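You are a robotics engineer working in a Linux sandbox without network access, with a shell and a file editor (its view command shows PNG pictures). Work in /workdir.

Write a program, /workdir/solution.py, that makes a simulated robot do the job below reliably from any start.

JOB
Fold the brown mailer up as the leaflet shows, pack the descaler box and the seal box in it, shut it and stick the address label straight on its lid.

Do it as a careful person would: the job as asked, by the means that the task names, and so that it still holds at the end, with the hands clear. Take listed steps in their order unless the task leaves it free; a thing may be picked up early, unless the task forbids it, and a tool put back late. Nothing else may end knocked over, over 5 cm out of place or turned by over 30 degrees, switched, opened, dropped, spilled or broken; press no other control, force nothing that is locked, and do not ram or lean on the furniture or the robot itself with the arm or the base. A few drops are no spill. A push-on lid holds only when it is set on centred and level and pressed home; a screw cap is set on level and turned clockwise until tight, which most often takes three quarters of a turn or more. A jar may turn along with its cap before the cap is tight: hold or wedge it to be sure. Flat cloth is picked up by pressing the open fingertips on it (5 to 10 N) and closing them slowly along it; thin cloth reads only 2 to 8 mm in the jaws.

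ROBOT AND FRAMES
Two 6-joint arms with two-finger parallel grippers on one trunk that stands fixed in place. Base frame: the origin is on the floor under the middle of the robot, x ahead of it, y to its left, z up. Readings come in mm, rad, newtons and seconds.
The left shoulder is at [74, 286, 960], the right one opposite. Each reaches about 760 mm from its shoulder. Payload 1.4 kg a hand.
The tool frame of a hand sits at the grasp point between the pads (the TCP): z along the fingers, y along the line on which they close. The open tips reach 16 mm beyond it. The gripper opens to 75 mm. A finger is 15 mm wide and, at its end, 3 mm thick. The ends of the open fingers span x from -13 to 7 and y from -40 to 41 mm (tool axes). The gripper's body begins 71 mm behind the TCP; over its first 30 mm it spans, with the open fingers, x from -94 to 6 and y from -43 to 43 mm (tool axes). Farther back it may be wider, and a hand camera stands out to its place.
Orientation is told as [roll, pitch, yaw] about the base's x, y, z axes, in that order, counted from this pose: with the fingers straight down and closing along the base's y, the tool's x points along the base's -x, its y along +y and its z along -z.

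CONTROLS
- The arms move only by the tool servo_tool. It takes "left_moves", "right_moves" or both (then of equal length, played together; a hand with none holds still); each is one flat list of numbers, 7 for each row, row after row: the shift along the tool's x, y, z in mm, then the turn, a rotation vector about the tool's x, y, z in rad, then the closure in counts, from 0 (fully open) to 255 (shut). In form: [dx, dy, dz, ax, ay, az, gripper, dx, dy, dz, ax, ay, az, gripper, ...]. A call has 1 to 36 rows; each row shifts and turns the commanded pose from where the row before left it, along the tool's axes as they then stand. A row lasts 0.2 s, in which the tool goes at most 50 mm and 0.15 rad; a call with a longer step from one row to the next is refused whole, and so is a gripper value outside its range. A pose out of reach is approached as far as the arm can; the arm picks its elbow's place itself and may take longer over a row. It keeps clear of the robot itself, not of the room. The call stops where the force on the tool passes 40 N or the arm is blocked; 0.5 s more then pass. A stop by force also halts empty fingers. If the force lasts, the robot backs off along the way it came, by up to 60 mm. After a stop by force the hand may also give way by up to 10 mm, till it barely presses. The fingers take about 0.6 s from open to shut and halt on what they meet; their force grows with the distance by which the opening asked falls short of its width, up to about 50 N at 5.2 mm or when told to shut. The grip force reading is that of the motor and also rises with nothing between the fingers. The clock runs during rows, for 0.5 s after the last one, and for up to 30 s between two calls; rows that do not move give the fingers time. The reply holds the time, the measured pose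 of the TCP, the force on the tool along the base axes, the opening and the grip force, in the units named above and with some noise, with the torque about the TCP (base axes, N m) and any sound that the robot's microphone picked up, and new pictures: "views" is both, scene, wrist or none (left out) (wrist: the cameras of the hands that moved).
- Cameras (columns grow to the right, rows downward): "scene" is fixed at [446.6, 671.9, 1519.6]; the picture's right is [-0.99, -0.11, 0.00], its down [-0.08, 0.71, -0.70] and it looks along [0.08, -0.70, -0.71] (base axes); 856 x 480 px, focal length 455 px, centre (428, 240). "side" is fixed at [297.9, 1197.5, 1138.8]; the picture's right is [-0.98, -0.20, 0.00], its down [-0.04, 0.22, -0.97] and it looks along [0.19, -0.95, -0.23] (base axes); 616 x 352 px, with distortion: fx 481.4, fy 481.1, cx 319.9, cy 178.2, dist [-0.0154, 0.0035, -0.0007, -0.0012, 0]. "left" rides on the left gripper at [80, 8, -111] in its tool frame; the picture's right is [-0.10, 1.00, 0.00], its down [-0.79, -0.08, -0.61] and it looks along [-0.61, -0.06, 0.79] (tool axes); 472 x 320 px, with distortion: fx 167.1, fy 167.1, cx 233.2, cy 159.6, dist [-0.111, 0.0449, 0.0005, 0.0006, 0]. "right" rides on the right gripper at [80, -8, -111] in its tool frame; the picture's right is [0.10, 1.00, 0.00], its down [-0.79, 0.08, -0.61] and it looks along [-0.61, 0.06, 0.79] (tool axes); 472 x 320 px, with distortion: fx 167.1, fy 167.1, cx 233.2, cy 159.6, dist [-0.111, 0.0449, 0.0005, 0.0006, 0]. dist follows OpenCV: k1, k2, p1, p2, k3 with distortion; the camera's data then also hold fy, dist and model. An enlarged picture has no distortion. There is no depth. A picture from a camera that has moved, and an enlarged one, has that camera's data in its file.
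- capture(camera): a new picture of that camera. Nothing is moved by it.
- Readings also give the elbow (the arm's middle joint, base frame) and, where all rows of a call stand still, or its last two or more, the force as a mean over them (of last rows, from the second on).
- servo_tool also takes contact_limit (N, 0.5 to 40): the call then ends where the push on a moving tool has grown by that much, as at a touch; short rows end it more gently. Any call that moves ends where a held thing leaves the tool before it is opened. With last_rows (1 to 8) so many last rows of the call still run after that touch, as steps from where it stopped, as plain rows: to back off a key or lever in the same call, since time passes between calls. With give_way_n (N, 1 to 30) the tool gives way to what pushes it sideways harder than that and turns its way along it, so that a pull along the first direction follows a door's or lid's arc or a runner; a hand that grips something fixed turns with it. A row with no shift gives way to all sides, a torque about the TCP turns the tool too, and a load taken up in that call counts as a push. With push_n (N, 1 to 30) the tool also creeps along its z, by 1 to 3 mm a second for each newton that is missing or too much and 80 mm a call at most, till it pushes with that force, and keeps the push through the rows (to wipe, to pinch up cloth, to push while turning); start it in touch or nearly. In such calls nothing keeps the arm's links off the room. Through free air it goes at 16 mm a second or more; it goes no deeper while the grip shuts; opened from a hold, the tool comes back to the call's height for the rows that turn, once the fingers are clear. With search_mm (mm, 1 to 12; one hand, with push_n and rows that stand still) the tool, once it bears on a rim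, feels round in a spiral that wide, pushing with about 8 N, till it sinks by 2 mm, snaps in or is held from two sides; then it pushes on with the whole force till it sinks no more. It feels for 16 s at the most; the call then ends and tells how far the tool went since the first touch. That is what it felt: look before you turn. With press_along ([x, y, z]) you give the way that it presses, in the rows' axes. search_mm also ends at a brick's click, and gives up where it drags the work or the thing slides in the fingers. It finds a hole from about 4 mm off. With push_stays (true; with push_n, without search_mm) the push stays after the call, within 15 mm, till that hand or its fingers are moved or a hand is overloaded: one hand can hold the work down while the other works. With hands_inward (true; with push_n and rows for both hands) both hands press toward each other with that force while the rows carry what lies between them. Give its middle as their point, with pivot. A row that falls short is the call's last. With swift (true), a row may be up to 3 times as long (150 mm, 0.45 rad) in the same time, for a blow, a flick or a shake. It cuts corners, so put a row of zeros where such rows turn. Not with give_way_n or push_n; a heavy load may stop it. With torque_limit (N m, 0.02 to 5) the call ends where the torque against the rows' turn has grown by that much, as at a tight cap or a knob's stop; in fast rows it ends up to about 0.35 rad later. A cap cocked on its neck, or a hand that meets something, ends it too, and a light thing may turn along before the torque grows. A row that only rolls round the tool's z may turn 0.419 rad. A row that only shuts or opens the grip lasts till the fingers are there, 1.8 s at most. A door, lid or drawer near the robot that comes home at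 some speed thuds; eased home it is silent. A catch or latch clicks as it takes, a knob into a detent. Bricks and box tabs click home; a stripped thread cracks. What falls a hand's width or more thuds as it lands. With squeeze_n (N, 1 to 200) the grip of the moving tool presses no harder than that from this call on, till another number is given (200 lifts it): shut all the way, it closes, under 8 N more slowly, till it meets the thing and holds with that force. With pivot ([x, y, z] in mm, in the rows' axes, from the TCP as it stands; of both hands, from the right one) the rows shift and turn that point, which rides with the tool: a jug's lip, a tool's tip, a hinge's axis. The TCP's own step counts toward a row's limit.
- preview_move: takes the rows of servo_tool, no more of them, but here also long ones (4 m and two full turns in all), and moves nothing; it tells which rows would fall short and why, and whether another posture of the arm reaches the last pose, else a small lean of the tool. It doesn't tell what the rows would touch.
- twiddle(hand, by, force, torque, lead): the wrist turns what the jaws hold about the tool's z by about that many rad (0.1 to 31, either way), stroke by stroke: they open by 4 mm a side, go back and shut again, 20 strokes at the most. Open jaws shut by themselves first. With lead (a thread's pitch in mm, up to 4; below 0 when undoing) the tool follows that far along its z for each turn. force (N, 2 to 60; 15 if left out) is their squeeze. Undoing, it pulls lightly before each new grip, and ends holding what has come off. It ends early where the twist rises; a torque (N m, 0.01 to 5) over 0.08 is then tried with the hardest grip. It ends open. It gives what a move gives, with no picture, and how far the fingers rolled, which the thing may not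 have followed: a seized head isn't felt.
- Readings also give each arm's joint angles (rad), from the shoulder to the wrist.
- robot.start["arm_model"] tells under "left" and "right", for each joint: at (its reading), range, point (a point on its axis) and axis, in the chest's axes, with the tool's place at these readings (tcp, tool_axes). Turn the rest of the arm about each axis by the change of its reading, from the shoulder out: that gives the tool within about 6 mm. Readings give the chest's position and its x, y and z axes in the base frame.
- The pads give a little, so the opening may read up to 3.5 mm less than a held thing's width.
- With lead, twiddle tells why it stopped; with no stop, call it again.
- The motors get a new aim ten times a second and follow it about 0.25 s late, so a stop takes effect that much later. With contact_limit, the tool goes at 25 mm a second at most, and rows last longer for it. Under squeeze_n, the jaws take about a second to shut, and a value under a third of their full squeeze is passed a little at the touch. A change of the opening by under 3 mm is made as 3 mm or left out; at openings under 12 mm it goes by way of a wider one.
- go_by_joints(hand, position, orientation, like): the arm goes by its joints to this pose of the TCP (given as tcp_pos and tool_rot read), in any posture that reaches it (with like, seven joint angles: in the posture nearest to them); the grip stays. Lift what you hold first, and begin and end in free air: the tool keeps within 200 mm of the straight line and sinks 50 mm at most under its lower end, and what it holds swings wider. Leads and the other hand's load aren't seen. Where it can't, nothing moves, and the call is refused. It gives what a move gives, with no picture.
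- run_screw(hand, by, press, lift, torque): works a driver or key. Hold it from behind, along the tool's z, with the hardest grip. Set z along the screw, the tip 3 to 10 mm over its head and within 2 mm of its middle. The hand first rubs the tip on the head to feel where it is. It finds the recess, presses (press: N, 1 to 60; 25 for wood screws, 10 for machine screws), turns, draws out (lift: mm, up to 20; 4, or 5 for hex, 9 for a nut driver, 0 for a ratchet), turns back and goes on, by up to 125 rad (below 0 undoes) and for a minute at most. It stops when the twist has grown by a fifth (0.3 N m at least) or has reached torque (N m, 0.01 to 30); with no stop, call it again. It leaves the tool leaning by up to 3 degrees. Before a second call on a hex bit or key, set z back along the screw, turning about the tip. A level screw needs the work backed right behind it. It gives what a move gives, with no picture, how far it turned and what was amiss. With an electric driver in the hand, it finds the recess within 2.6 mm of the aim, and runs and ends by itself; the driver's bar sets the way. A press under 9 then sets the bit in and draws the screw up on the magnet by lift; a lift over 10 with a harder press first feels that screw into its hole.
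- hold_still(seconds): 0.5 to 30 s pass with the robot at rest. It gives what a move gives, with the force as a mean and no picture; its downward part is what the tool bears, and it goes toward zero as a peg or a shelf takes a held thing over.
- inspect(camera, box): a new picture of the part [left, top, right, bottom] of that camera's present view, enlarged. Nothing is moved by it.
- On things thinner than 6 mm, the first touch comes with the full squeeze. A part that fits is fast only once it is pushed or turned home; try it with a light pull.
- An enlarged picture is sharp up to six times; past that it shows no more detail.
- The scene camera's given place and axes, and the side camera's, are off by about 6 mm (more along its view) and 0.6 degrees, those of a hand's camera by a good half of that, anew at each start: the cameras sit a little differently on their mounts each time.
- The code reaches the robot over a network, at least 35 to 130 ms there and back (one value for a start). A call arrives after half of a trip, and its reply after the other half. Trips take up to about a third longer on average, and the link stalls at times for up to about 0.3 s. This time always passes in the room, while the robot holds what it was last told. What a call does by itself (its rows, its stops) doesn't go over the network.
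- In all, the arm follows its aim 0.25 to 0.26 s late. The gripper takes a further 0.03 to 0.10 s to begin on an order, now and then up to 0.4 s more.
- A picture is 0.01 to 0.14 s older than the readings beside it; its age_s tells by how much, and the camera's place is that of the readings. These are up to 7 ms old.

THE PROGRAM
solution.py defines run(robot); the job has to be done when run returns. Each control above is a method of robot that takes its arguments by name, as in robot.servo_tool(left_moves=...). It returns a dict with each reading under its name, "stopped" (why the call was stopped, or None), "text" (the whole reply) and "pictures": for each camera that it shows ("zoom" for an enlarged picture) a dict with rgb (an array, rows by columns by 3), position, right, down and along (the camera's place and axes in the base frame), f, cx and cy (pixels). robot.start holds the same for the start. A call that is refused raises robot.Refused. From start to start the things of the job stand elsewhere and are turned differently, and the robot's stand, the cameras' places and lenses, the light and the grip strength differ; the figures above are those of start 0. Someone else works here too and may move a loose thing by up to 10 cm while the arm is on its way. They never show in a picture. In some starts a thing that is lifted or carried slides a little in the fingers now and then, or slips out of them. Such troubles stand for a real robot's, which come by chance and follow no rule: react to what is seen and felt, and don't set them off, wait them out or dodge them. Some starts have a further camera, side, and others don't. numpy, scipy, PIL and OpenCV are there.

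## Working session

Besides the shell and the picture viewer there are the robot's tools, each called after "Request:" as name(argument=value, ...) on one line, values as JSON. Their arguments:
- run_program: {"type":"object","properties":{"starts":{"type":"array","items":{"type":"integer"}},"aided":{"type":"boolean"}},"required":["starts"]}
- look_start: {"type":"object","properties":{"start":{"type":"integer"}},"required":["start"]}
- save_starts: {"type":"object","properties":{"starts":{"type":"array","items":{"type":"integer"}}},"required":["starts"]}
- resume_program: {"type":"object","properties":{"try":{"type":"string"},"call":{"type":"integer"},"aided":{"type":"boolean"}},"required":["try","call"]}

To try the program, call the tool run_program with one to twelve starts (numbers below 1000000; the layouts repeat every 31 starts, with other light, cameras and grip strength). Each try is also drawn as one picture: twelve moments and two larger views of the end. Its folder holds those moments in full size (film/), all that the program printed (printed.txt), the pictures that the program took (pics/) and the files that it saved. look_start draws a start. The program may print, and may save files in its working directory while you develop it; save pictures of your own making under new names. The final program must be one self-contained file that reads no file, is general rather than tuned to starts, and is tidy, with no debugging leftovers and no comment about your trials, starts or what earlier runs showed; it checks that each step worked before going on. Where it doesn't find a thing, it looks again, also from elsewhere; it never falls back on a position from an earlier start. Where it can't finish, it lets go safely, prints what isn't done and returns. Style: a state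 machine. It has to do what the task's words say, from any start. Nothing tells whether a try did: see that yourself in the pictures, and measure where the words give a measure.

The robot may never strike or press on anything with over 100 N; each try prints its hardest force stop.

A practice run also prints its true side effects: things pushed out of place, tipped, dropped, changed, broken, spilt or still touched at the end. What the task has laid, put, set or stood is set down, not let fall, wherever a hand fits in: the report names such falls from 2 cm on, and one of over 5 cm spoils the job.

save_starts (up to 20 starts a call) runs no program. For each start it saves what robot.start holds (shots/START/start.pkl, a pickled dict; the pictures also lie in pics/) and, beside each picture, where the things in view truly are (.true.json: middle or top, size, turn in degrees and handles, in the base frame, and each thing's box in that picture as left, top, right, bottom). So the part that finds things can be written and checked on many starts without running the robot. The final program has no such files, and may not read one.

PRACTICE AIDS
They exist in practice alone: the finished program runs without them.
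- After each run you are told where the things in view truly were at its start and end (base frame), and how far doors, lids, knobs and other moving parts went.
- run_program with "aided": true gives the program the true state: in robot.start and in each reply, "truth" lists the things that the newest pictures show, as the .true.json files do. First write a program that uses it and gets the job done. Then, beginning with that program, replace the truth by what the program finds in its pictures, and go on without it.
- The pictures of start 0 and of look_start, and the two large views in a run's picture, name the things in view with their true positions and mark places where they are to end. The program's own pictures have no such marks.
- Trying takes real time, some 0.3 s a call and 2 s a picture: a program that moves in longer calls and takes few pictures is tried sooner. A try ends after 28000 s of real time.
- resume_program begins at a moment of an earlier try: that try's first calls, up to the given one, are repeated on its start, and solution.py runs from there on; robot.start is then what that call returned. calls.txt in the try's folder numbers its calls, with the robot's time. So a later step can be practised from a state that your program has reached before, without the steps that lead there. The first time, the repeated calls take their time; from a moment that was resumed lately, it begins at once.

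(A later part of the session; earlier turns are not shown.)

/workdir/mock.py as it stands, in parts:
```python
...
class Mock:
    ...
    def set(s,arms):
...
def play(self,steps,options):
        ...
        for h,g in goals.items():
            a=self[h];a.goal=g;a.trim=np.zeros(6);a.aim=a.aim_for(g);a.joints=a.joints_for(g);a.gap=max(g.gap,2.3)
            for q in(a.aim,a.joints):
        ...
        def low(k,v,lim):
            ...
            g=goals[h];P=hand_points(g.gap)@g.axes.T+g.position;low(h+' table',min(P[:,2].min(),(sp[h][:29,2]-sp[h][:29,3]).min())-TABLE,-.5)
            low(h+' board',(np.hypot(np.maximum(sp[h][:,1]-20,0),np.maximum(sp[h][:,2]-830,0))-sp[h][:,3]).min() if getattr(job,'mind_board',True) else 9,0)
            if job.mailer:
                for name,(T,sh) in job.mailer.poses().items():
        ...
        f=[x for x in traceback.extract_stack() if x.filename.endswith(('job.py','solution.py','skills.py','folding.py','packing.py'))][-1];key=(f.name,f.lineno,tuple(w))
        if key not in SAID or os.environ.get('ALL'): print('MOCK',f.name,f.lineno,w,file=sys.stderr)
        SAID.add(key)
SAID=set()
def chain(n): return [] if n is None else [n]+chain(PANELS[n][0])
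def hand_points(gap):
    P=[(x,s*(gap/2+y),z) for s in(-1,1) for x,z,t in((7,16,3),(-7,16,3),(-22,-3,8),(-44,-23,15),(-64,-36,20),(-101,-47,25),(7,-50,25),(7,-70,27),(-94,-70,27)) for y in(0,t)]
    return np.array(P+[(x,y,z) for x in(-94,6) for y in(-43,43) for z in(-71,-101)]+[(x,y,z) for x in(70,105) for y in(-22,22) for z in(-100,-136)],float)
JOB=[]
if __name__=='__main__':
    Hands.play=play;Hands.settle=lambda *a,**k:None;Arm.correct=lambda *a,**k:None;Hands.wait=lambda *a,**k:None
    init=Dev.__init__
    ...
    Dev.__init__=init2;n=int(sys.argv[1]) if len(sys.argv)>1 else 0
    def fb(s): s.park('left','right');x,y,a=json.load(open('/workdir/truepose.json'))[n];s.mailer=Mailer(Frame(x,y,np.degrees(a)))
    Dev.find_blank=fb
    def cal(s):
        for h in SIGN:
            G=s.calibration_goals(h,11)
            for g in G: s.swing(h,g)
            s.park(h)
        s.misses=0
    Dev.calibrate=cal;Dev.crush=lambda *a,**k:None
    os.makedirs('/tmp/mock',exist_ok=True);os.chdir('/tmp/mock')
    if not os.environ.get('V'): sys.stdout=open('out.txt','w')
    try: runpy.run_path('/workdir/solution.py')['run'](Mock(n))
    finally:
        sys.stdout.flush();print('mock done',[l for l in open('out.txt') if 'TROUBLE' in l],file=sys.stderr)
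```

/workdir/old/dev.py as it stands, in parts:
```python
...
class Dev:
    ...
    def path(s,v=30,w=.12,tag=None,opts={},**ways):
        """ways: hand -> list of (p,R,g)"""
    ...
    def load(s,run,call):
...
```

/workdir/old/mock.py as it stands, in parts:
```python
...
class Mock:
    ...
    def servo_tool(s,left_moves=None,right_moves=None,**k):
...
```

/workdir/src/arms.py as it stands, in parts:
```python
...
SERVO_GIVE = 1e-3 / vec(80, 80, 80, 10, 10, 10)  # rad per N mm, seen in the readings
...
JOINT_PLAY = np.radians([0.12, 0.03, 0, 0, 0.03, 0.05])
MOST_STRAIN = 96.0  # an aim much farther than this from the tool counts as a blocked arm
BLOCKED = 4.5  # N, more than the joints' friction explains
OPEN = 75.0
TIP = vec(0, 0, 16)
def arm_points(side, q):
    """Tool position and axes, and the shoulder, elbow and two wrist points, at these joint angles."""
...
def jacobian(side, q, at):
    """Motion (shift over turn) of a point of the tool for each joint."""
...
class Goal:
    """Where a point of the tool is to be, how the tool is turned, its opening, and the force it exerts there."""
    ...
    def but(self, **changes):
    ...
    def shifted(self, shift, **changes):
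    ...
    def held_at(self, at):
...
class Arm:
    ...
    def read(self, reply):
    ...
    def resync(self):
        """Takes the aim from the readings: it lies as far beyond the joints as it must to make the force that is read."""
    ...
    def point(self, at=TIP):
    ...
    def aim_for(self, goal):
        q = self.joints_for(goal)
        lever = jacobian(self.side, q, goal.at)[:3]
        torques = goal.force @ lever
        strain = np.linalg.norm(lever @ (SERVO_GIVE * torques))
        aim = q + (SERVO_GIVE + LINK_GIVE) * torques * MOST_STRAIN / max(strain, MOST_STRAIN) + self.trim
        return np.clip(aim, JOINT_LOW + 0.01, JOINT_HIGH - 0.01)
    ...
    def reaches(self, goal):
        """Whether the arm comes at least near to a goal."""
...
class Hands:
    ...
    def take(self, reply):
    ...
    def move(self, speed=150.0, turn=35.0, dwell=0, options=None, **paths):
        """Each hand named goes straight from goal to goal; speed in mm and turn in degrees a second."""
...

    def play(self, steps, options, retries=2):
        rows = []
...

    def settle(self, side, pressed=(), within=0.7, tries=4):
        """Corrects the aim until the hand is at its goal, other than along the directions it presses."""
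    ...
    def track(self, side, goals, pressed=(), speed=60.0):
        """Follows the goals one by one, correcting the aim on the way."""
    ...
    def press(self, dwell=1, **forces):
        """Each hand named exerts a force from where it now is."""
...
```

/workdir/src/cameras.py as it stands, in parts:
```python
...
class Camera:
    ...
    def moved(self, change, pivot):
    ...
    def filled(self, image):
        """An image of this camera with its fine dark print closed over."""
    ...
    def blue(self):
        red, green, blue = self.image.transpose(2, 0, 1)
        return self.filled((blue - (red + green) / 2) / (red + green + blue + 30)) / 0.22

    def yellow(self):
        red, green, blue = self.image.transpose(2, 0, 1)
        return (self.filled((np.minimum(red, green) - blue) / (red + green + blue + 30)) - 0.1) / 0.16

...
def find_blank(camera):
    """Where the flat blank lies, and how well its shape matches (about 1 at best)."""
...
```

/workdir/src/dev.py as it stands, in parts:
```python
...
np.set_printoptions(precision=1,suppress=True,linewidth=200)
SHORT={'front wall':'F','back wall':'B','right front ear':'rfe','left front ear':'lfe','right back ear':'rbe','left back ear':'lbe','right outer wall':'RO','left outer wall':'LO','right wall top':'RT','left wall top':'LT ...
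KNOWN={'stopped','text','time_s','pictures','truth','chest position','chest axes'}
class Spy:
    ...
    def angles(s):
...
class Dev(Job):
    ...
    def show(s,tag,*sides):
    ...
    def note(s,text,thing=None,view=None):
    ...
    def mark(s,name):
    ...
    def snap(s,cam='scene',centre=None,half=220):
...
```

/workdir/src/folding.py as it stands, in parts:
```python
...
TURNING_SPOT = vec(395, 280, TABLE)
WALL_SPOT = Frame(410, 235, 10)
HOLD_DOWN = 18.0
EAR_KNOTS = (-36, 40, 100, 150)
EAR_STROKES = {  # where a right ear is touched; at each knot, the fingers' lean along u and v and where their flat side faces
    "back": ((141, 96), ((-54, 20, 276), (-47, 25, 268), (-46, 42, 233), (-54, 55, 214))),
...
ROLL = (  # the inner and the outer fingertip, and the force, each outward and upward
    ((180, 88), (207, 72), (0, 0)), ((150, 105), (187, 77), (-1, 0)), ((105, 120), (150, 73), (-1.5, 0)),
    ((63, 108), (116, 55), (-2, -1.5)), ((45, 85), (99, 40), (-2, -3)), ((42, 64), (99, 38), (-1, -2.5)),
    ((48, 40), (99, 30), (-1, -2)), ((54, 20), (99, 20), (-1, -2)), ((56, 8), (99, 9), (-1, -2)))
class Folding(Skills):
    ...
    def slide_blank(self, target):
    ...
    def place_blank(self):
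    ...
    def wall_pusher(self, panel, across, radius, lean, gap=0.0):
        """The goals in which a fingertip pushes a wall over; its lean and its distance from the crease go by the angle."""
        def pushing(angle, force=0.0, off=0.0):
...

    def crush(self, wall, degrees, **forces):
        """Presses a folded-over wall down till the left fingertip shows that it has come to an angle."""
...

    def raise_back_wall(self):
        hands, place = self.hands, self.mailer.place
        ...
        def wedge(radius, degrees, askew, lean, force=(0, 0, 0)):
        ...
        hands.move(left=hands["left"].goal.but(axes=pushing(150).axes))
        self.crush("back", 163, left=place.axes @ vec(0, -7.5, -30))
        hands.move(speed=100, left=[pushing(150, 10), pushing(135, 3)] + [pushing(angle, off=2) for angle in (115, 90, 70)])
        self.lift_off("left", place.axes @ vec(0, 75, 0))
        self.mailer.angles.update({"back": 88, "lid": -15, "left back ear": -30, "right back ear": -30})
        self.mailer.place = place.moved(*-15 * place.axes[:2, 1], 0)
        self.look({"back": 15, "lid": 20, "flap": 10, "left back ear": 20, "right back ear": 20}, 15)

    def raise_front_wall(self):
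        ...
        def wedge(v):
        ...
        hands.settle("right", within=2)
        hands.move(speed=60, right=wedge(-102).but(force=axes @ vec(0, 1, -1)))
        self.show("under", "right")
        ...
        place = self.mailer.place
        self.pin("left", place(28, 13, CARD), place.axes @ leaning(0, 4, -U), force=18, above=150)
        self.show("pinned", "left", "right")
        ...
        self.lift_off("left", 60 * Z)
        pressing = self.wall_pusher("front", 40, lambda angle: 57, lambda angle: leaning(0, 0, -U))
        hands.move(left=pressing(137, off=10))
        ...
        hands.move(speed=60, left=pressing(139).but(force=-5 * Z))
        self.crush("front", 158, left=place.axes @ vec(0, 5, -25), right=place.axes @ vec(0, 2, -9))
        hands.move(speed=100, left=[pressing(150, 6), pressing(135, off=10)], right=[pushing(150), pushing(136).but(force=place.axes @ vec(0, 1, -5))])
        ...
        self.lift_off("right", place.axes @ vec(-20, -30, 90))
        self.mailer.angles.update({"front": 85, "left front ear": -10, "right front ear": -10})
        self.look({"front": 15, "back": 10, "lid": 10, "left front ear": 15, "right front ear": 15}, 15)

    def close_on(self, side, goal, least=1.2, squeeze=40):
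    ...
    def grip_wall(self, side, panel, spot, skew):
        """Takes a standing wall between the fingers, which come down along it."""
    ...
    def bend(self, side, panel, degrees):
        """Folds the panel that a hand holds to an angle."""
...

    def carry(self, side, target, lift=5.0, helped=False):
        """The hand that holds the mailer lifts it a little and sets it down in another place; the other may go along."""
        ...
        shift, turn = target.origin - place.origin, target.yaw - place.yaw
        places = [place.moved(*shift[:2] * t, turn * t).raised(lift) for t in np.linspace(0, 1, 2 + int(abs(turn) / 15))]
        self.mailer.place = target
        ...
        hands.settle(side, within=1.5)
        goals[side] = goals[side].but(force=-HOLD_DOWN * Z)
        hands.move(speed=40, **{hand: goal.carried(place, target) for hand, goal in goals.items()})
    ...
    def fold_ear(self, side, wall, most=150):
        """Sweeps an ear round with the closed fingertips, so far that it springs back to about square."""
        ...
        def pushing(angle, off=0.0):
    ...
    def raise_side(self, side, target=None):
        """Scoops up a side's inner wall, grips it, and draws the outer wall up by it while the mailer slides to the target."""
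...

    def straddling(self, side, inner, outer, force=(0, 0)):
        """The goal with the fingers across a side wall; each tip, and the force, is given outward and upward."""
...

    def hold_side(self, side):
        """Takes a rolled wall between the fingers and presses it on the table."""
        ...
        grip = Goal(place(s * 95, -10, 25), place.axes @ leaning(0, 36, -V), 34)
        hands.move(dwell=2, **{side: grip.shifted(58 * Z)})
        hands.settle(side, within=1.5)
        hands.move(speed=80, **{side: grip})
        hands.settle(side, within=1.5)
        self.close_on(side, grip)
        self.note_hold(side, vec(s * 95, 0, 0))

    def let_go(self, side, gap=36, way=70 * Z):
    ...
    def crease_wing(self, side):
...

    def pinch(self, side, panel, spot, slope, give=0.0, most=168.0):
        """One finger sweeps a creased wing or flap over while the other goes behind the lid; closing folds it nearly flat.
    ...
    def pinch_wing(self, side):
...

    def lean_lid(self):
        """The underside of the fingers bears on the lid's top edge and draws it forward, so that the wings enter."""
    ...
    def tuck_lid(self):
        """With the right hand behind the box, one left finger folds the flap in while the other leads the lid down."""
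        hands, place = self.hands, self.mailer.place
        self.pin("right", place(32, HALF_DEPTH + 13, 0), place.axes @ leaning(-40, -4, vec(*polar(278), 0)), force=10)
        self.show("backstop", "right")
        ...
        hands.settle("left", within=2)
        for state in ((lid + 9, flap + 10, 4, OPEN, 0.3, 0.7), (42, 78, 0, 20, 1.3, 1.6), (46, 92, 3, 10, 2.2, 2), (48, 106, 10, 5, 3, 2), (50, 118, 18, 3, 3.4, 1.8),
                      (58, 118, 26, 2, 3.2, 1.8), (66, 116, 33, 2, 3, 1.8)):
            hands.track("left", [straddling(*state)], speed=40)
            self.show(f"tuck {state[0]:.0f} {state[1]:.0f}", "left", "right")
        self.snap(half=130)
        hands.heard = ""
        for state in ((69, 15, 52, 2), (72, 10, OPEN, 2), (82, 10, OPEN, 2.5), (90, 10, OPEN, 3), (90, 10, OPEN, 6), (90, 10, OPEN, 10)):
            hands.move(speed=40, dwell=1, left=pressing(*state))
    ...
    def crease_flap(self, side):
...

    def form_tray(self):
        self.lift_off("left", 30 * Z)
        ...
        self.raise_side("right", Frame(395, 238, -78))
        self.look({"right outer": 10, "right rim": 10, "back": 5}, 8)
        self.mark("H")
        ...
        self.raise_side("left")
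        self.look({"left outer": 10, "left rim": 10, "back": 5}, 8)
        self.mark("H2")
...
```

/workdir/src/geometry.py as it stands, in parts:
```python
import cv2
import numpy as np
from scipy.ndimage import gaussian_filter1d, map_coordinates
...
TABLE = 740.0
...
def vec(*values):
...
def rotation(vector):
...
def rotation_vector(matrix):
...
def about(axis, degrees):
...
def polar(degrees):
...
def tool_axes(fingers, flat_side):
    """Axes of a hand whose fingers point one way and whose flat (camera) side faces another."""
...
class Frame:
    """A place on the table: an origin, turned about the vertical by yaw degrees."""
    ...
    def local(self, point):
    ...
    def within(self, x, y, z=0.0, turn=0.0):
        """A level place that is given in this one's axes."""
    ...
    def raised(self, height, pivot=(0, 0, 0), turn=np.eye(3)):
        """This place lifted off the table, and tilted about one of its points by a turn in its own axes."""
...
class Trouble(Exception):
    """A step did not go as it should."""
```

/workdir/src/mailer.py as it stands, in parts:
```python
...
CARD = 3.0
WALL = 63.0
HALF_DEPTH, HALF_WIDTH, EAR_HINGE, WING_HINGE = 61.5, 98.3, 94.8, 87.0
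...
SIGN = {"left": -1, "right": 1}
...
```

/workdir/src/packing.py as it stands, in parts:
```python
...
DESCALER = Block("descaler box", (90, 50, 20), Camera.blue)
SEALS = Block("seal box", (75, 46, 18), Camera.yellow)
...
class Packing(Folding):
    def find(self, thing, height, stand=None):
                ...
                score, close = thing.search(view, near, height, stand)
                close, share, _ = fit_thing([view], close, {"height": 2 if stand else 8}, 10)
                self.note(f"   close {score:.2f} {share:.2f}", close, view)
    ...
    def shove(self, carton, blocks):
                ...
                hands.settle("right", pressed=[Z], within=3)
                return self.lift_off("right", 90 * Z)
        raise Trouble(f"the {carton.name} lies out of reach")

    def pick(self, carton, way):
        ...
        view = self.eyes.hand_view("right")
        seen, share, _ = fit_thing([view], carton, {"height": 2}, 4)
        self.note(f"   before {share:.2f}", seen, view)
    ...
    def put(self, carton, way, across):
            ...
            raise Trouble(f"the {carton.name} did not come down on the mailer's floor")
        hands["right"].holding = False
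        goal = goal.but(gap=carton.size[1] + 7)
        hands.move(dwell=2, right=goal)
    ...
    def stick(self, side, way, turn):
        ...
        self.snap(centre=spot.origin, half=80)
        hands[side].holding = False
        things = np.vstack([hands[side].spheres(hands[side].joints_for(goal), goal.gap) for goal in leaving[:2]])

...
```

```bash
cd /workdir; cp -r src old/src_088; python3 - <<'E'
import re
def sub(f,a,b,n=1):
    s=open(f).read();assert s.count(a)>=1,(f,a);open(f,'w').write(s.replace(a,b) if n==0 else s.replace(a,b,n))
sub('src/cameras.py',"return self.filled((blue - (red + green) / 2) / (red + green + blue + 30)) / 0.22","return (self.filled((blue - (red + green) / 2) / (red + green + blue + 30)) - 0.025) / 0.09")
sub('src/cameras.py',"(red + green + blue + 30)) - 0.1) / 0.16","(red + green + blue + 30)) - 0.12) / 0.1")
sub('src/arms.py',"MOST_STRAIN = 96.0  # an aim much farther than this from the tool counts as a blocked arm","MOST_STRAIN = 0.15  # rad; a joint that stays much farther than this behind its aim counts as blocked")
sub('src/arms.py',"""        lever = jacobian(self.side, q, goal.at)[:3]
        torques = goal.force @ lever
        strain = np.linalg.norm(lever @ (SERVO_GIVE * torques))
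""","""        torques = goal.force @ jacobian(self.side, q, goal.at)[:3]
        strain = abs(SERVO_GIVE * torques).max()
""")
s=open('src/arms.py').read()
a=s.index("    def play(self, steps, options, retries=2):");b=s.index("    def settle(")
s=s[:a]+'''    def rows_for(self, steps):
        """The rows that take the hands through their goals: for each hand, the row itself and the aim and goal at its end."""
        rows, aims = [], {side: self[side].aim for side in steps}
        for index, goals in enumerate(dict(zip(steps, row)) for row in zip(*steps.values())):
            targets, legs = {side: self[side].aim_for(goal) for side, goal in goals.items()}, {}
            for side in steps:
                if not self[side].reaches(goals[side]):
                    raise Trouble(f"the {side} hand cannot reach {goals[side].point.round()}")
                (p0, r0, _), (p1, r1, _) = arm_points(side, aims[side]), arm_points(side, targets[side])
                legs[side] = (p1 - p0) @ r0, rotation_vector(r0.T @ r1)
            count = int(max(max(np.linalg.norm(shift) / 49, np.linalg.norm(turn) / 0.148) for shift, turn in legs.values())) + 1
            for i in range(count):
                rows.append({side: ([*(shift @ rotation(turn * i / count) / count), *(turn / count),
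                                     round(255 * (1 - np.clip(goals[side].gap / OPEN, 0, 1)))],
                                    aims[side] + (targets[side] - aims[side]) * (i + 1) / count, goals[side])
                             for side, (shift, turn) in legs.items()} | {"step": index, "whole": i == count - 1})
            aims = targets
        return rows

    def play(self, steps, options, retries=1):
        """Sends the rows. Where a call is cut short, the hands take up their aims again and go on from there, once."""
        rows = self.rows_for(steps)
        while rows:
            size = max(i for i, row in enumerate(rows[:36]) if row["whole"]) + 1
            batch, rows = rows[:size], rows[size:]
            moves = {side + "_moves": [float(v) for row in batch for v in row[side][0]] for side in steps}
            reply = self.take(self.robot.servo_tool(views="none", **moves, **options))
            for side in steps:
                _, self[side].aim, self[side].goal = batch[-1][side]
            cut = reply["stopped"] or next((reply[key] for key in reply if "out of reach" in key), None)
            if cut:
                idle = {side: (arm.goal, arm.trim) for side, arm in self.arms.items() if side not in steps and reply["stopped"]}
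                for side in [*steps, *idle]:
                    self[side].resync()
                for side, (goal, self[side].trim) in idle.items():
                    self.move(speed=80, **{side: goal})
                near = all(np.linalg.norm(self[side].point(goals[-1].at) - goals[-1].point) < 12 for side, goals in steps.items())
                if "left the tool" in cut and any(self[side].holding for side in steps) or not (retries or near):
                    raise Trouble(f"a move was cut short: {cut}")
                if retries:
                    row = re.search(r"row (\\d+)", cut)
                    step = batch[min(int(row[1]), size) - 1 if row else -1]["step"]
                    self.play({side: goals[step:] for side, goals in steps.items()}, options, retries - 1)
                return

'''+s[b:]
open('src/arms.py','w').write(s)
sub('src/geometry.py',"import cv2\n","import re\n\nimport cv2\n")

s=open('src/folding.py').read()
a=s.index("    def crush(");b=s.index("    def raise_back_wall(")
s=s[:a]+'''    def crush(self, wall, rest, **forces):
        """Presses a folded-over wall down till the left fingertip has sunk to a share of its height."""
        arm, heights = self.hands["left"], []
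        for share in (0.55, 0.8, 0.95) + (1,) * 13:
            self.hands.press(dwell=2, **{**forces, "left": share * forces["left"]})
            heights.append(arm.point(arm.goal.at)[2] - TABLE - CARD)
            self.show(f"press {share} {self.mailer.place.local(arm.point(arm.goal.at)).round()}", *forces)
            if heights[-1] < rest * heights[0]:
                break

'''+s[b:]
s=s.replace('self.crush("back", 163, left','self.crush(0.47, left').replace('self.crush("front", 158, left','self.crush(0.62, left').replace("def crush(self, wall, rest,","def crush(self, rest,")
s=s.replace("right=wedge(-102).but","right=wedge(-108).but")
s=s.replace('''        self.mailer.angles.update({"back": 88, "lid": -15, "left back ear": -30, "right back ear": -30})
        self.mailer.place = place.moved(*-15 * place.axes[:2, 1], 0)
        self.look({"back": 15, "lid": 20, "flap": 10, "left back ear": 20, "right back ear": 20}, 15)
''','''        self.mailer.angles.update({"back": 90, "lid": -10, "left back ear": -36, "right back ear": -36})
        self.mailer.place = place.moved(*-25 * place.axes[:2, 1], 0)
        self.look({"back": 15, "lid": 15, "flap": 10}, 15)
''')
s=s.replace('''        self.mailer.angles.update({"front": 85, "left front ear": -10, "right front ear": -10})
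        self.look({"front": 15, "back": 10, "lid": 10, "left front ear": 15, "right front ear": 15}, 15)
''','''        self.mailer.angles.update({"front": 88, "left front ear": -28, "right front ear": -28})
        self.mailer.place = place.moved(*20 * place.axes[:2, 1], 0)
        self.look({"front": 15, "back": 10, "lid": 10}, 15)
''')
a=s.index("    def straddling(self, side, inner, outer");b=s.index("    def hold_side(")
s=s[:a]+'''    def stand_back_wall(self, side):
        """Draws the back wall quite upright by its folded ear, which would else hold the side's rim up."""
        hands, place = self.hands, self.mailer.place
        grip = Goal(place(SIGN[side] * 99, 24, 36), place.axes @ leaning(0, 45, -V), 36)
        self.swing(side, grip.shifted(70 * Z))
        hands.move(**{side: grip.shifted(38 * Z)})
        hands.settle(side, within=2)
        hands.move(speed=80, **{side: grip})
        hands.settle(side, within=2, tries=2)
        self.close_on(side, grip, -np.inf, 12)
        self.show("ear", side)
        hands.move(speed=40, dwell=2, **{side: grip.shifted(place.axes @ vec(-2 * SIGN[side], -8, -8), gap=0, force=place.axes @ vec(0, -0.5, -2.5))})
        self.show("stood", side)
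        self.let_go(side, 30, 75 * Z)
        self.mailer.angles["back"] = 90

    def straddling(self, side, inner, outer, force=(0, 0)):
        """The goal with the fingers across a side wall; each tip, and the force, is given outward and upward."""
        s, place = SIGN[side], self.mailer.place
        span = np.subtract(outer, inner)
        along, lean = (np.interp(inner[1], (8, 60), values) for values in ((11, 4), (36, 33)))
        axes = place.axes @ about(V, s * np.degrees(np.arctan2(-span[1], span[0]))) @ leaning(0, lean, -V)
        gap = np.linalg.norm(span)
        at = TIP - Y * gap / 2 * np.sign(axes[:, 1] @ place.axes[:, 0] * s)
        return Goal(place(s * inner[0], along, inner[1]), axes, gap, at, place.axes @ vec(s * force[0], 0, force[1]))

    def roll_side(self, side):
        """One finger holds the outer wall up while the other rolls the inner wall over and down, and then draws it home."""
        hands, outward = self.hands, SIGN[side] * self.mailer.place.axes[:, 0]
        hands.heard = ""
        start = self.straddling(side, (205, 80), (232, 67))
        self.swing(side, start.shifted(60 * Z))
        hands.move(**{side: start})
        hands.settle(side, within=2)
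        for inner, outer, force in ROLL:
            hands.track(side, [self.straddling(side, inner, outer, force)], pressed=[outward] if outer[0] < 100 else ())
            self.show(f"roll {inner}", side)
        hands.settle(side, pressed=[outward], within=1.5, tries=2)
        self.show("low", side)
        for inner in (65, 74, 82):
            hands.move(speed=40, dwell=1, options={"squeeze_n": 30}, **{side: self.straddling(side, (inner, 8), (99, 8 + (99 - inner) / 20), (-1, -1))})
            self.show(f"close {inner}", side)
        self.seat_tabs(side)
        self.mailer.angles.update({f"{side} {part}": 90 for part in ("outer", "rim", "inner", "front ear", "back ear")})

    def seat_tabs(self, side):
        """A hard pinch at the wall's foot brings the tabs over their slots; a light one keeps them there while the palm presses the rim."""
        hands, arm, s = self.hands, self.hands[side], SIGN[side]
        pinch = self.straddling(side, (94, 8), (95, 8)).but(gap=0)
        for attempt in range(4):
            hands.move(speed=60, dwell=5, options={"squeeze_n": 35}, **{side: pinch.but(force=attempt * Z)})
            place = self.mailer.place
            self.mailer.place = place = place.moved(*(place.local(arm.point())[0] - s * 95.3) * place.axes[:2, 0], 0)
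            self.note_hold(*self.held[:2])
            self.show(f"pinched {place.local(arm.point()).round()}", side, OTHER[side])
            arm.trim = np.zeros(6)
            palm = Goal(place(s * 95.3, -48, WALL + 5), place.axes @ leaning(0, 46, -V), 0, PALM)
            for force in (0, 8, 14, 20):
                if hands.heard.count("click") >= 2:
                    return self.let_go(side, 30, 60 * Z)
                hands.move(speed=80, dwell=3, options={"squeeze_n": 4}, **{side: palm.but(force=-force * Z)})
                self.show(f"palm {force} {place.local(arm.point()).round()}", side)
            if hands.heard.count("click") >= 2:
                return self.let_go(side, 30, 60 * Z)
            pinch = Goal(place(s * 95.3, 11, 9), place.axes @ leaning(0, 36, -V))
            hands.move(speed=80, **{side: [palm, pinch]})
        raise Trouble(f"the {side} tabs did not click")

'''+s[b:]
s=s.replace("HOLD_DOWN = 18.0\n","HOLD_DOWN = 18.0\nPALM = vec(6, 0, -67)\n")
a=s.index("    def pinch(self, side, panel");b=s.index("    def lean_lid(")
s=s[:a]+'''    def pinch_wing(self, side, most=168.0):
        """One finger sweeps a creased wing over while the other goes behind the lid; closing folds it nearly flat."""
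        hands, s, wing, radius = self.hands, SIGN[side], f"{side} wing", 42
        start = self.mailer.angles[wing]

        def pinching(angle, off=0.0):
            lid = self.mailer.poses()["lid"][0]
            gap = radius * polar(max(angle, 90))[1] + np.interp(angle, (105, 145, most), (16, 3, 0))
            goal = self.pushing(wing, (s * (WING_HINGE + radius), 207), lid @ tool_axes(-s * U - 0.58 * V, s * U), angle, gap, off, lid[:, 2])
            return goal.but(force=np.interp(angle, (start, 110, 125, most), (0, 1.2, 1.2, 0.4)) * np.linalg.norm(goal.force) * -s * lid[:, 0])

        self.follow()
        ready = pinching(start, 14)
        self.swing(side, ready.shifted(-70 * ready.axes[:, 2]))
        hands.move(**{side: ready.shifted(-30 * ready.axes[:, 2])})
        hands.settle(side, within=2)
        hands.move(speed=80, **{side: [ready, pinching(start)]})
        for angle in (start + 14, start + 28, 98, 112, 126, 140, 154):
            self.follow()
            hands.track(side, [pinching(angle)])
            self.show(f"sweep {angle:.0f}", side, OTHER[side])
        self.follow()
        hands.move(dwell=3, **{side: pinching(most)})
        self.show(f"pinched {hands[side].gap}", side, OTHER[side])
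        hands[side].trim = np.zeros(6)
        clear = pinching(most).held_at(np.zeros(3)).shifted(26 * self.mailer.poses()["lid"][0][:, 2], gap=OPEN, force=(0, 0, 0))
        hands.move(speed=80, **{side: [pinching(145), pinching(125), clear]})
        hands.move(**{side: clear.shifted(-110 * clear.axes[:, 2])})
        self.mailer.angles[wing] = 0.54 * most

'''+s[b:]
a=s.index("    def form_tray(")
s=s[:a].rstrip()+"\n"
s=s.replace('''        self.snap(half=130)
        hands.heard = ""
''','')
s=s.replace('''self.pin("right", place(32, HALF_DEPTH + 13, 0), place.axes @ leaning(-40, -4, vec(*polar(278), 0)), force=10)''','''self.pin("right", place(40, HALF_DEPTH + 13, 0), place.axes @ leaning(-40, -7, vec(*polar(280), 0)), force=10)''')
s=s.replace('''(46, 92, 3, 10, 2.2, 2), (48, 106, 10, 5, 3, 2), (50, 118, 18, 3, 3.4, 1.8),
                      (58, 118, 26, 2, 3.2, 1.8), (66, 116, 33, 2, 3, 1.8)):''','''(46, 92, 3, 10, 2.2, 2), (48, 106, 10, 5, 2.8, 2), (50, 118, 18, 3, 3, 1.8),
                      (58, 118, 26, 2, 2.4, 1.8), (66, 116, 33, 2, 2, 1.8)):''')
open('src/folding.py','w').write(s)
E
grep -n "MOST_STRAIN" src/*.py; sed -n '/def aim_for/,/return/p' src/arms.py; grep -h "extra" runs/0[67]*/log.txt runs/0[67]*/printed.txt | grep -o "'[a-z ]*out of reach[^}]*" | sort | uniq -c | head -3
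```

```text
src/arms.py:12:MOST_STRAIN = 0.15  # rad; a joint that stays much farther than this behind its aim counts as blocked
src/arms.py:179:        aim = q + (SERVO_GIVE + LINK_GIVE) * torques * MOST_STRAIN / max(strain, MOST_STRAIN) + self.trim
    def aim_for(self, goal):
        q = self.joints_for(goal)
        torques = goal.force @ jacobian(self.side, q, goal.at)[:3]
        strain = abs(SERVO_GIVE * torques).max()
        aim = q + (SERVO_GIVE + LINK_GIVE) * torques * MOST_STRAIN / max(strain, MOST_STRAIN) + self.trim
        return np.clip(aim, JOINT_LOW + 0.01, JOINT_HIGH - 0.01)
      1 'left hand out of reach, approached as far as the arm can': "row 2 (row 2: the arm would meet the robot's body; short by 8.0 mm and 0.035 rad)"
      1 'left hand out of reach, approached as far as the arm can': 'row 3 (row 3: the arm would meet the other arm; short by 11.0 mm and 0.0 rad)'
      1 'left hand out of reach, approached as far as the arm can': 'row 4 (row 4: the arm would meet the other arm; short by 3.0 mm and 0.07 rad)'
```

```bash
cd /workdir; cat > src/job.py <<'E'
from packing import *

# ---------------------------------------------------------------- the state machine


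class Job(Packing):
    """Each state does one step, checks it, and names the state that follows."""

    def fetching(self):
        self.find_blank()
        if np.linalg.norm(self.mailer.place.origin - TURNING_SPOT) < 30:
            return self.calibrating
        self.slide_blank(TURNING_SPOT)
        return self.fetching

    def calibrating(self):
        self.calibrate()
        return self.placing

    def placing(self):
        self.place_blank()
        return self.raising_back

    def raising_back(self):
        self.raise_back_wall()
        if self.mailer.angles["back"] < 70:
            raise Trouble("the back wall does not stand")
        return self.raising_front

    def raising_front(self):
        self.raise_front_wall()
        if self.mailer.angles["front"] < 65:
            raise Trouble("the front wall does not stand")
        self.lift_off("left", 30 * Z)
        self.park("right")
        return self.folding_right_ears

    def hold_front(self, across, skew):
        self.grip_wall("left", "front", (across, -102), skew * U)
        self.bend("left", "front", 90)
        self.note_hold("left", vec(across, -HALF_DEPTH, 0))

    def folding_right_ears(self):
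        self.hold_front(-62, 0.43)
        self.carry("left", Frame(385, 285, -86))
        self.look({"back": 5, "lid": 5, "right back ear": 8, "right front ear": 8}, 8)
        self.fold_ear("right", "back")
        self.fold_ear("right", "front")
        return self.raising_right_side

    def raising_right_side(self):
        self.carry("left", Frame(400, 335, -86))
        self.look({"right back ear": 15, "right front ear": 15}, 8)
        self.raise_side("right", Frame(395, 238, -78))
        self.look({"right outer": 10, "right rim": 10, "back": 5}, 8)
        return self.rolling_right_side

    def rolling_right_side(self):
        self.stand_back_wall("right")
        self.roll_side("right")
        self.look({"lid": 5}, 8)
        return self.folding_left_ears

    def folding_left_ears(self):
        self.hold_side("right")
        self.let_go("left", way=self.mailer.place.axes @ vec(-35, 0, 70))
        self.carry("right", Frame(410, 225, -84))
        self.look({"left front ear": 8, "left back ear": 8, "back": 5, "lid": 5}, 8)
        self.fold_ear("left", "back")
        self.fold_ear("left", "front")
        return self.raising_left_side

    def raising_left_side(self):
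        self.raise_side("left")
        self.look({"left outer": 10, "left rim": 10, "back": 5}, 8)
        return self.rolling_left_side

    def rolling_left_side(self):
        self.stand_back_wall("left")
        self.roll_side("left")
        self.park("left")
        self.look({"lid": 5}, 8)
        return self.surveying

    def surveying(self):
        self.carry("right", Frame(430, 172, -55))
        self.let_go("right")
        self.held = None
        self.look({"lid": 8}, 8)
        self.label = self.find_label()
        self.cartons = {SEALS.name: self.find(SEALS, BOARD_TOP + SEALS.size[2])[0]}
        return self.packing_descaler

    def packing_descaler(self):
        self.pack(DESCALER, -31)
        return self.packing_seals

    def packing_seals(self):
        self.pack(SEALS, 33)
        self.look({"lid": 8}, 8)
        return self.folding_left_wing

    def folding_left_wing(self):
        self.hold_side("right")
        self.carry("right", Frame(415, 225, -56))
        self.look({"lid": 8}, 8)
        self.crease_wing("left")
        self.pinch_wing("left")
        return self.folding_right_wing

    def folding_right_wing(self):
        self.grip_wall("left", "front", (-48, -104), 1.15 * U)
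        self.let_go("right")
        self.note_hold("left", vec(-48, -HALF_DEPTH, 0))
        self.park("right")
        self.carry("left", Frame(402, 165, -88))
        self.look({"lid": 8}, 8)
        self.crease_wing("right")
        self.pinch_wing("right")
        return self.folding_flap

    def folding_flap(self):
        self.carry("left", Frame(385, 160, -90))
        self.look({"lid": 8}, 8)
        self.crease_flap("right")
        return self.shutting

    def shutting(self):
        self.park("right")
        self.carry("left", Frame(385, 220, -105))
        self.let_go("left", way=self.mailer.place.axes @ vec(-50, 0, 60))
        self.held = None
        self.look({"lid": 10, "flap": 15}, 8)
        self.lean_lid()
        self.park("left")
        self.look({"lid": 12, "flap": 15}, 8)
        self.tuck_lid()
        self.park("left", "right")
        self.look({"lid": 25}, 12)
        if self.mailer.angles["lid"] < 80:
            raise Trouble("the lid did not stay shut")
        return self.labelling

    def labelling(self):
        label = self.find_label()
        self.park("right")
        merit, side, taken, laid, turn = self.plan_label(label)
        self.note(f"plan {merit:.0f} {side} {taken} {laid} {turn}")
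        self.peel(side, label, taken)
        self.stick(side, laid, turn)
        self.dab(self.label_spot(turn))
E
cat > solution.py <<'E'
import sys; sys.path.insert(0,'/workdir/src')
from dev import *
@quietly
def run(d):
    d.touching=tuple(PANELS);state=d.fetching
    while state:
        d.mark(state.__name__);state=state()
    d.mark('done');d.snap(half=130)
E
python3 - <<'E'
def sub(f,a,b,n=1):
    s=open(f).read();assert s.count(a)>=1,(f,a);open(f,'w').write(s.replace(a,b) if n==0 else s.replace(a,b,n))
sub('/workdir/mock.py',"    def fb(s): s.park('left','right');x,y,a=json.load(open('/workdir/truepose.json'))[n];s.mailer=Mailer(Frame(x,y,np.degrees(a)))\n",
"""    def fb(s):
        s.park('left','right');x,y,a=json.load(open('/workdir/truepose.json'))[n];s.mailer=s.mailer or Mailer(Frame(x,y,np.degrees(a)))
    def find(s,thing,height,stand=None):
        s.mind_board=False;t=json.load(open(f'/workdir/shots/{n}/pics/000_scene.true.json'));t={x['name']:x for x in (t['things'] if isinstance(t,dict) else t)}
        x=t[thing.name];yaw=x['yaw']
        if thing is LABEL:
            d=vec(*x['centre'])-vec(*t['seal box']['centre']);yaw+=180*(about(Z,yaw)[:,1]@d<0)
        s.lookout('right',vec(*x['centre']),250)
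        return MOVED.get(thing.name) or thing.at(Frame(*x['centre'][:2],yaw,height)),None
    def find_label(s):
        label=find(s,LABEL,FEEDER_TOP)[0];s.fixtures=[Block("feeder",(120,118,75),place=label.place.within(0,38)),Block("board",(160,340,12),place=label.place.within(0,-68,BOARD_TOP-FEEDER_TOP))];return label
    MOVED={};Dev.find=find;Dev.find_label=find_label;Eyes.hand_view=lambda *a:None
    import packing;packing.fit_thing=lambda views,thing,*a:(thing,1,{})
    shove=Dev.shove
    def shove2(s,c,b): MOVED[c.name]=shove(s,c,b)
    Dev.shove=shove2
    close=Dev.close_on
    Dev.close_on=lambda s,side,goal,least=1.2,squeeze=40:close(s,side,goal,-9,squeeze)
""")
sub('/workdir/mock.py',"a.gap=max(g.gap,2.3)","a.gap=max(g.gap,49 if len(a.load) and a.holding else 2.3)")
sub('/workdir/src/packing.py','''                return self.lift_off("right", 90 * Z)
''','''                self.lift_off("right", 90 * Z)
                return carton.at(places[-1])
''')
sub('/workdir/src/packing.py','''        hands["right"].holding = False
        goal = goal.but(gap''','''        hands["right"].holding, hands["right"].load = False, Arm.load
        goal = goal.but(gap''')
sub('/workdir/src/packing.py','''        hands[side].holding = False
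        things =''','''        hands[side].holding, hands[side].load = False, Arm.load
        things =''')
sub('/workdir/src/packing.py','{"height": 2 if stand else 8}','{"height": 2}')
E
time python3 mock.py 0
```

```text
MOCK raise_back_wall 106 {'arms': 14}
MOCK raise_back_wall 108 {'arms': 15}
MOCK lift_off 146 {'arms': 11}
MOCK swing 97 {'left reach': (np.float64(0.08), '[21. 30. 70. 83. 62. 18.]')}
MOCK raise_front_wall 154 {'arms': 20}
MOCK raise_front_wall 160 {'arms': 17}
MOCK raise_front_wall 171 {'arms': 3}
MOCK raise_front_wall 173 {'arms': 5}
MOCK raise_front_wall 175 {'arms': 5}
MOCK raise_front_wall 176 {'arms': 17}
MOCK lift_off 146 {'left reach': (np.float64(0.08), '[ 1. 39. 58. 83. 90. -9.]')}
MOCK fold_ear 236 {'right board': -3}
MOCK raise_side 271 {'left reach': (np.float64(0.09), '[ 25.  22. 122.  44.  67. 113.]')}
MOCK raise_side 276 {'left reach': (np.float64(0.1), '[ 25.  23. 123.  43.  67. 112.]')}
MOCK roll_side 342 {'right board': -10}
MOCK roll_side 345 {'right board': -9}
MOCK carry 216 {'right board': -22}
MOCK carry 219 {'right board': -22}
MOCK let_go 393 {'right board': -22}
MOCK let_go 394 {'right board': -22}
MOCK let_go 395 {'right board': -5}
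MOCK carry 216 {'left reach': (np.float64(-0.23), '[ 15.  36. 114.  61.  49. 131.]')}
MOCK carry 219 {'left reach': (np.float64(-0.23), '[ 15.  36. 114.  60.  49. 131.]')}
MOCK let_go 393 {'left reach': (np.float64(-0.26), '[ 15.  36. 114.  61.  48. 133.]')}
MOCK let_go 394 {'left reach': (np.float64(-0.26), '[ 15.  36. 114.  61.  48. 133.]')}
MOCK let_go 395 {'left reach': (np.float64(-0.4), '[ 22.  34. 101.  81.  52. 141.]')}
MOCK pin 129 {'right table': -1}
mock done []

real	0m25.393s
user	0m24.172s
sys	0m1.420s
```

```bash
cd /workdir; python3 - <<'E'
def sub(f,a,b,n=1):
    s=open(f).read();assert s.count(a)>=1,(f,a);open(f,'w').write(s.replace(a,b) if n==0 else s.replace(a,b,n))
sub('/workdir/mock.py',"""            low(h+' board',(np.hypot(np.maximum(sp[h][:,1]-20,0),np.maximum(sp[h][:,2]-830,0))-sp[h][:,3]).min() if getattr(job,'mind_board',True) else 9,0)
""","""            if getattr(job,'reached','') not in('surveying*','packing_descaler','packing_seals','labelling') and sp[h][:,1].min()<110 and not any(x.name=='find' for x in traceback.extract_stack()):
                ne=np.vstack([sp[h],job.mailer.spheres()]) if job.mailer and getattr(job,'reached','') not in('fetching','calibrating') else sp[h];ne=ne[(ne[:,1]<110)&(ne[:,2]<900)]
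                if len(ne): low(h+' feeder',min(b.gaps(ne).min() for b in FEEDERS),12)
""")
sub('/workdir/mock.py',"SAID=set()\n","""SAID=set()
def layout(n):
    t=json.load(open(f'/workdir/shots/{n}/pics/000_scene.true.json'));t={x['name']:x for x in (t['things'] if isinstance(t,dict) else t)}
    x=t['address label'];yaw=x['yaw'];yaw+=180*(about(Z,yaw)[:,1]@(vec(*x['centre'])-vec(*t['seal box']['centre']))<0)
    p=Frame(*x['centre'][:2],yaw,827)
    return LABEL.at(p),[Block("feeder",(120,118,75),place=p.within(0,38)),Block("board",(160,340,12),place=p.within(0,-68,-75))],[b.at(Frame(*t[b.name]['centre'][:2],t[b.name]['yaw'],752+b.size[2])) for b in(DESCALER,SEALS)]
FEEDERS=[b for n in range(31) for b in layout(n)[1]+layout(n)[2] if max(l[:,1].max() for l in b.lines(2))>-60]
""")
sub('/workdir/mock.py',"        if key not in SAID or os.environ.get('ALL'): print('MOCK',f.name,f.lineno,w,file=sys.stderr)","        if key not in SAID or os.environ.get('ALL'): print('MOCK',getattr(job,'reached','')[:14],f.name,f.lineno,str(w).replace('np.float64',''),file=sys.stderr)")
sub('/workdir/src/job.py',"Frame(385, 220, -105)","Frame(385, 215, -86)")
sub('/workdir/src/folding.py',"place.axes @ leaning(0, 4, -U), force=18","place.axes @ leaning(-10, 4, -U), force=18")
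E
python3 mock.py 0; cat /tmp/s/p2.py
```

```text
import sys,json,pickle,time; sys.path.insert(0,'/workdir/src'); sys.path.insert(0,'/workdir')
from mock import *
lay=json.load(open('/workdir/layouts.json'))
d=Dev(Mock(0));d.dry=True
for n in (3,5,16,24,26):
    x,y,a=lay[str(n)]['label'];L=Frame(x,y,np.degrees(a),827);label=LABEL.at(L)
    d.fixtures = [Block("feeder", (120, 118, 75), place=label.place.within(0, 38)),Block("board", (160, 340, 12), place=label.place.within(0, -68, BOARD_TOP - FEEDER_TOP))]
    for pl in(Frame(480,150,-105),Frame(520,150,-105),Frame(430,150,-75),Frame(430,150,-60),Frame(400,220,-60),Frame(430,150,-140)):
        d.mailer=Mailer(pl);r=d.plan_label(label);print(n,pl.origin[:2],pl.yaw,'%.0f %s'%(r[0],str(r[1:]).replace(' ','')),flush=True)MOCK raising_back raise_back_wall 106 {'arms': 14}
MOCK raising_back raise_back_wall 108 {'arms': 15}
MOCK raising_back lift_off 146 {'arms': 11}
MOCK raising_front swing 97 {'left reach': ((0.08), '[21. 30. 70. 83. 62. 18.]')}
MOCK raising_front pin 127 {'left reach': ((0.06), '[ 1. 50. 56. 85. 92. -9.]')}
MOCK raising_front raise_front_wall 154 {'arms': 12, 'arms(aim)': 3}
MOCK raising_front raise_front_wall 160 {'arms': 19}
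MOCK raising_front raise_front_wall 171 {'arms': 3}
MOCK raising_front raise_front_wall 173 {'arms': 5}
MOCK raising_front raise_front_wall 175 {'arms': 5}
MOCK raising_front raise_front_wall 176 {'arms': 17}
MOCK raising_front lift_off 146 {'left reach': ((0.08), '[ 1. 39. 58. 83. 90. -9.]')}
MOCK folding_right_ fold_ear 242 {'right feeder': 12}
MOCK folding_right_ fold_ear 236 {'right feeder': 7}
MOCK raising_right_ raise_side 271 {'left reach': ((0.09), '[ 25.  22. 122.  44.  67. 113.]')}
MOCK raising_right_ raise_side 276 {'left reach': ((0.1), '[ 25.  23. 123.  43.  67. 112.]')}
MOCK raising_right_ carry 216 {'right feeder': -4}
MOCK raising_right_ carry 219 {'right feeder': -4}
MOCK raising_right_ raise_side 299 {'right feeder': -4}
MOCK raising_right_ raise_side 304 {'right feeder': -4}
MOCK raising_right_ raise_side 306 {'right feeder': -4}
MOCK raising_right_ raise_side 307 {'right feeder': -4}
MOCK rolling_right_ roll_side 342 {'right feeder': -2}
MOCK rolling_right_ roll_side 345 {'right feeder': 4}
MOCK surveying let_go 393 {'right feeder': -27}
MOCK surveying let_go 394 {'right feeder': -25}
MOCK surveying let_go 395 {'right feeder': -2}
MOCK folding_left_w hold_side 384 {'right feeder': -27}
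MOCK folding_left_w close_on 184 {'right feeder': -27}
MOCK shutting let_go 395 {'left reach': ((-0.02), '[ 24.  18. 124.  60.  43. 119.]')}
MOCK shutting swing 97 {'right reach': ((0.04), '[ 33.  71.  30.  60. 125.  28.]')}
MOCK shutting pin 127 {'right reach': ((0.04), '[ 37.  76.  30.  54. 126.  29.]')}
MOCK shutting pin 129 {'right reach': ((0.04), '[ 39.  82.  30.  46. 126.  32.]'), 'right table': -1}
MOCK shutting lift_off 146 {'right reach': ((0.04), '[ 39.  83.  30.  46. 127.  32.]')}
mock done []
```

```bash
cd /workdir; python3 - <<'E'
def sub(f,a,b,n=1):
    s=open(f).read();assert s.count(a)>=1,(f,a);open(f,'w').write(s.replace(a,b) if n==0 else s.replace(a,b,n))
sub('/workdir/src/job.py',"Frame(385, 215, -86)","Frame(372, 200, -82)")
sub('/workdir/src/folding.py',"place.axes @ leaning(-10, 4, -U), force=18","place.axes @ leaning(0, 4, -U), force=18")
sub('/workdir/src/folding.py','self.wall_pusher("front", 40,','self.wall_pusher("front", 52,')
sub('/workdir/src/job.py',"Frame(395, 238, -78)","Frame(388, 250, -78)")
sub('/workdir/src/job.py','''        self.park("left")
        self.look({"lid": 5}, 8)
        return self.surveying

    def surveying(self):
        self.carry("right", Frame(430, 172, -55))
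        self.let_go("right")
        self.held = None
''','''        self.look({"lid": 5}, 8)
        return self.surveying

    def surveying(self):
        self.hold_side("left")
        self.let_go("right")
        self.park("right")
        self.carry("left", Frame(430, 172, -55))
        self.let_go("left")
        self.park("left")
        self.held = None
''')
sub('/workdir/src/job.py','''        self.hold_side("right")
        self.carry("right", Frame(415, 225, -56))
        self.look({"lid": 8}, 8)
''','''        self.park("right")
        self.hold_side("left")
        self.carry("left", Frame(415, 225, -56))
        self.look({"lid": 8}, 8)
        self.hold_side("right")
        self.let_go("left")
''')
sub('/workdir/src/folding.py','''        hands.move(dwell=2, **{side: grip.shifted(58 * Z)})
''','''        self.swing(side, grip.shifted(58 * Z))
''')
sub('/workdir/src/folding.py','''        self.close_on(side, grip)
        self.note_hold(side, vec(s * 95, 0, 0))
''','''        self.close_on(side, grip, 6)
        self.note_hold(side, vec(s * 95, 0, 0))
''')
E
python3 mock.py 0
cat > /tmp/s/p2.py <<'E'
import sys; sys.path.insert(0,'/workdir/src'); sys.path.insert(0,'/workdir')
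from mock import *
d=Dev(Mock(0));d.dry=True
for n in range(int(sys.argv[1]),31,2):
    label,d.fixtures,_=layout(n);o=[]
    for pl in(Frame(378,200,-82),Frame(390,200,-62),Frame(385,220,-105)):
        d.mailer=Mailer(pl);r=d.plan_label(label);o.append('%.0f%s'%(r[0],r[1][0] if len(r)>1 else ''))
    print(n,*o,end=' | ',flush=True)
E
(python3 /tmp/s/p2.py 0 > /tmp/s/o0.txt 2>&1 &) ; (python3 /tmp/s/p2.py 1 > /tmp/s/o1.txt 2>&1 &)
```

```text
MOCK raising_back raise_back_wall 106 {'arms': 14}
MOCK raising_back raise_back_wall 108 {'arms': 15}
MOCK raising_back lift_off 146 {'arms': 11}
MOCK raising_front swing 97 {'left reach': ((0.08), '[21. 30. 70. 83. 62. 18.]')}
MOCK raising_front raise_front_wall 154 {'arms': 20}
MOCK raising_front raise_front_wall 160 {'arms': 17}
MOCK raising_front raise_front_wall 171 {'arms': 9}
MOCK raising_front raise_front_wall 173 {'arms': 10}
MOCK raising_front raise_front_wall 175 {'arms': 11}
MOCK raising_front lift_off 146 {'left reach': ((0.03), '[ 1. 43. 51. 86. 90. -9.]')}
MOCK folding_right_ fold_ear 242 {'right feeder': 12}
MOCK folding_right_ fold_ear 236 {'right feeder': 7}
MOCK raising_right_ raise_side 271 {'left reach': ((0.09), '[ 25.  22. 122.  44.  67. 113.]')}
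MOCK raising_right_ raise_side 276 {'left reach': ((0.1), '[ 25.  23. 123.  43.  67. 112.]')}
MOCK raising_right_ carry 216 {'right feeder': 1}
MOCK raising_right_ carry 219 {'right feeder': 1}
MOCK raising_right_ raise_side 299 {'right feeder': 1}
MOCK raising_right_ raise_side 304 {'right feeder': 1}
MOCK raising_right_ raise_side 306 {'right feeder': 1}
MOCK raising_right_ raise_side 307 {'right feeder': 1}
MOCK rolling_right_ roll_side 342 {'right feeder': 6}
MOCK rolling_right_ roll_side 345 {'right feeder': 8}
MOCK surveying carry 219 {'left trunk': -9}
MOCK folding_left_w let_go 393 {'left trunk': -17}
MOCK shutting lean_lid 470 {'left trunk': -9}
MOCK shutting swing 97 {'right reach': ((0.04), '[ 33.  71.  30.  63. 126.  23.]')}
MOCK shutting pin 127 {'right reach': ((0.04), '[ 37.  76.  30.  57. 128.  24.]'), 'right feeder': 10}
MOCK shutting pin 129 {'right reach': ((0.04), '[ 39.  82.  30.  49. 127.  27.]'), 'right feeder': 6, 'right table': -1}
MOCK shutting lift_off 146 {'right reach': ((0.04), '[ 39.  83.  30.  49. 128.  27.]'), 'right feeder': 9}
mock done []
```

```bash
cd /workdir; python3 - <<'E'
def sub(f,a,b,n=1):
    s=open(f).read();assert s.count(a)>=1,(f,a);open(f,'w').write(s.replace(a,b) if n==0 else s.replace(a,b,n))
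sub('/workdir/src/job.py',"Frame(372, 200, -82)","Frame(380, 204, -82)")
sub('/workdir/src/folding.py',"place(40, HALF_DEPTH + 13, 0)","place(50, HALF_DEPTH + 13, 0)")
sub('/workdir/src/folding.py',"def carry(self, side, target, lift=5.0, helped=False):","def carry(self, side, target, press=HOLD_DOWN, helped=False):")
sub('/workdir/src/folding.py',".raised(lift) for t",".raised(5) for t")
sub('/workdir/src/folding.py',"force=-HOLD_DOWN * Z","force=-press * Z")
sub('/workdir/src/folding.py',"HOLD_DOWN = 18.0","HOLD_DOWN = 15.0")
sub('/workdir/src/job.py',"Frame(430, 172, -55))","Frame(430, 172, -55), 2)")
sub('/workdir/src/job.py',"Frame(415, 225, -56))","Frame(415, 225, -56), 2)")
sub('/workdir/src/job.py','''        self.hold_side("right")
        self.let_go("left")
''','''        self.hold_side("right")
        self.let_go("left")
        self.hands.move(speed=60, right=self.hands["right"].goal.but(force=-10 * Z))
''')
sub('/workdir/src/job.py',"Frame(380, 204, -82))","Frame(380, 204, -82), 2)")
E
python3 mock.py 0 2>&1 | tail -8; cat /tmp/s/o0.txt /tmp/s/o1.txt
```

```text
MOCK rolling_right_ roll_side 342 {'right feeder': 6}
MOCK rolling_right_ roll_side 345 {'right feeder': 8}
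MOCK shutting lean_lid 470 {'left trunk': -2}
MOCK shutting swing 97 {'right reach': ((0.04), '[ 32.  71.  30.  64. 126.  22.]')}
MOCK shutting pin 127 {'right reach': ((0.04), '[ 36.  76.  30.  58. 128.  23.]'), 'right feeder': 6}
MOCK shutting pin 129 {'right reach': ((0.04), '[ 38.  82.  30.  50. 127.  26.]'), 'right feeder': 2, 'right table': -1}
MOCK shutting lift_off 146 {'right reach': ((0.04), '[ 38.  82.  30.  50. 128.  26.]'), 'right feeder': 5}
mock done []
0 10r 10r 14r | 2 13r 13r 12r | 4 13r 14r 12l | 6 13r 14r 12r | 8 12l 12l 11l | 10 13r 14r 13l | 12 13r 14r 14r | 14 13r 13r 14r | 16 8l 11l 6r | 1 13r 14r 12l | 3 8l 11l -12l | 5 8l 11l -12l | 7 9r 9l 8r | 9 13r 14r 12l | 11 12r 13r 12r | 13 6r 1r 9r | 15 13l 13l 11l | 17 13r 13r 13l | 19 9r -1r 11r | 21 10r -1r 14r | 
```

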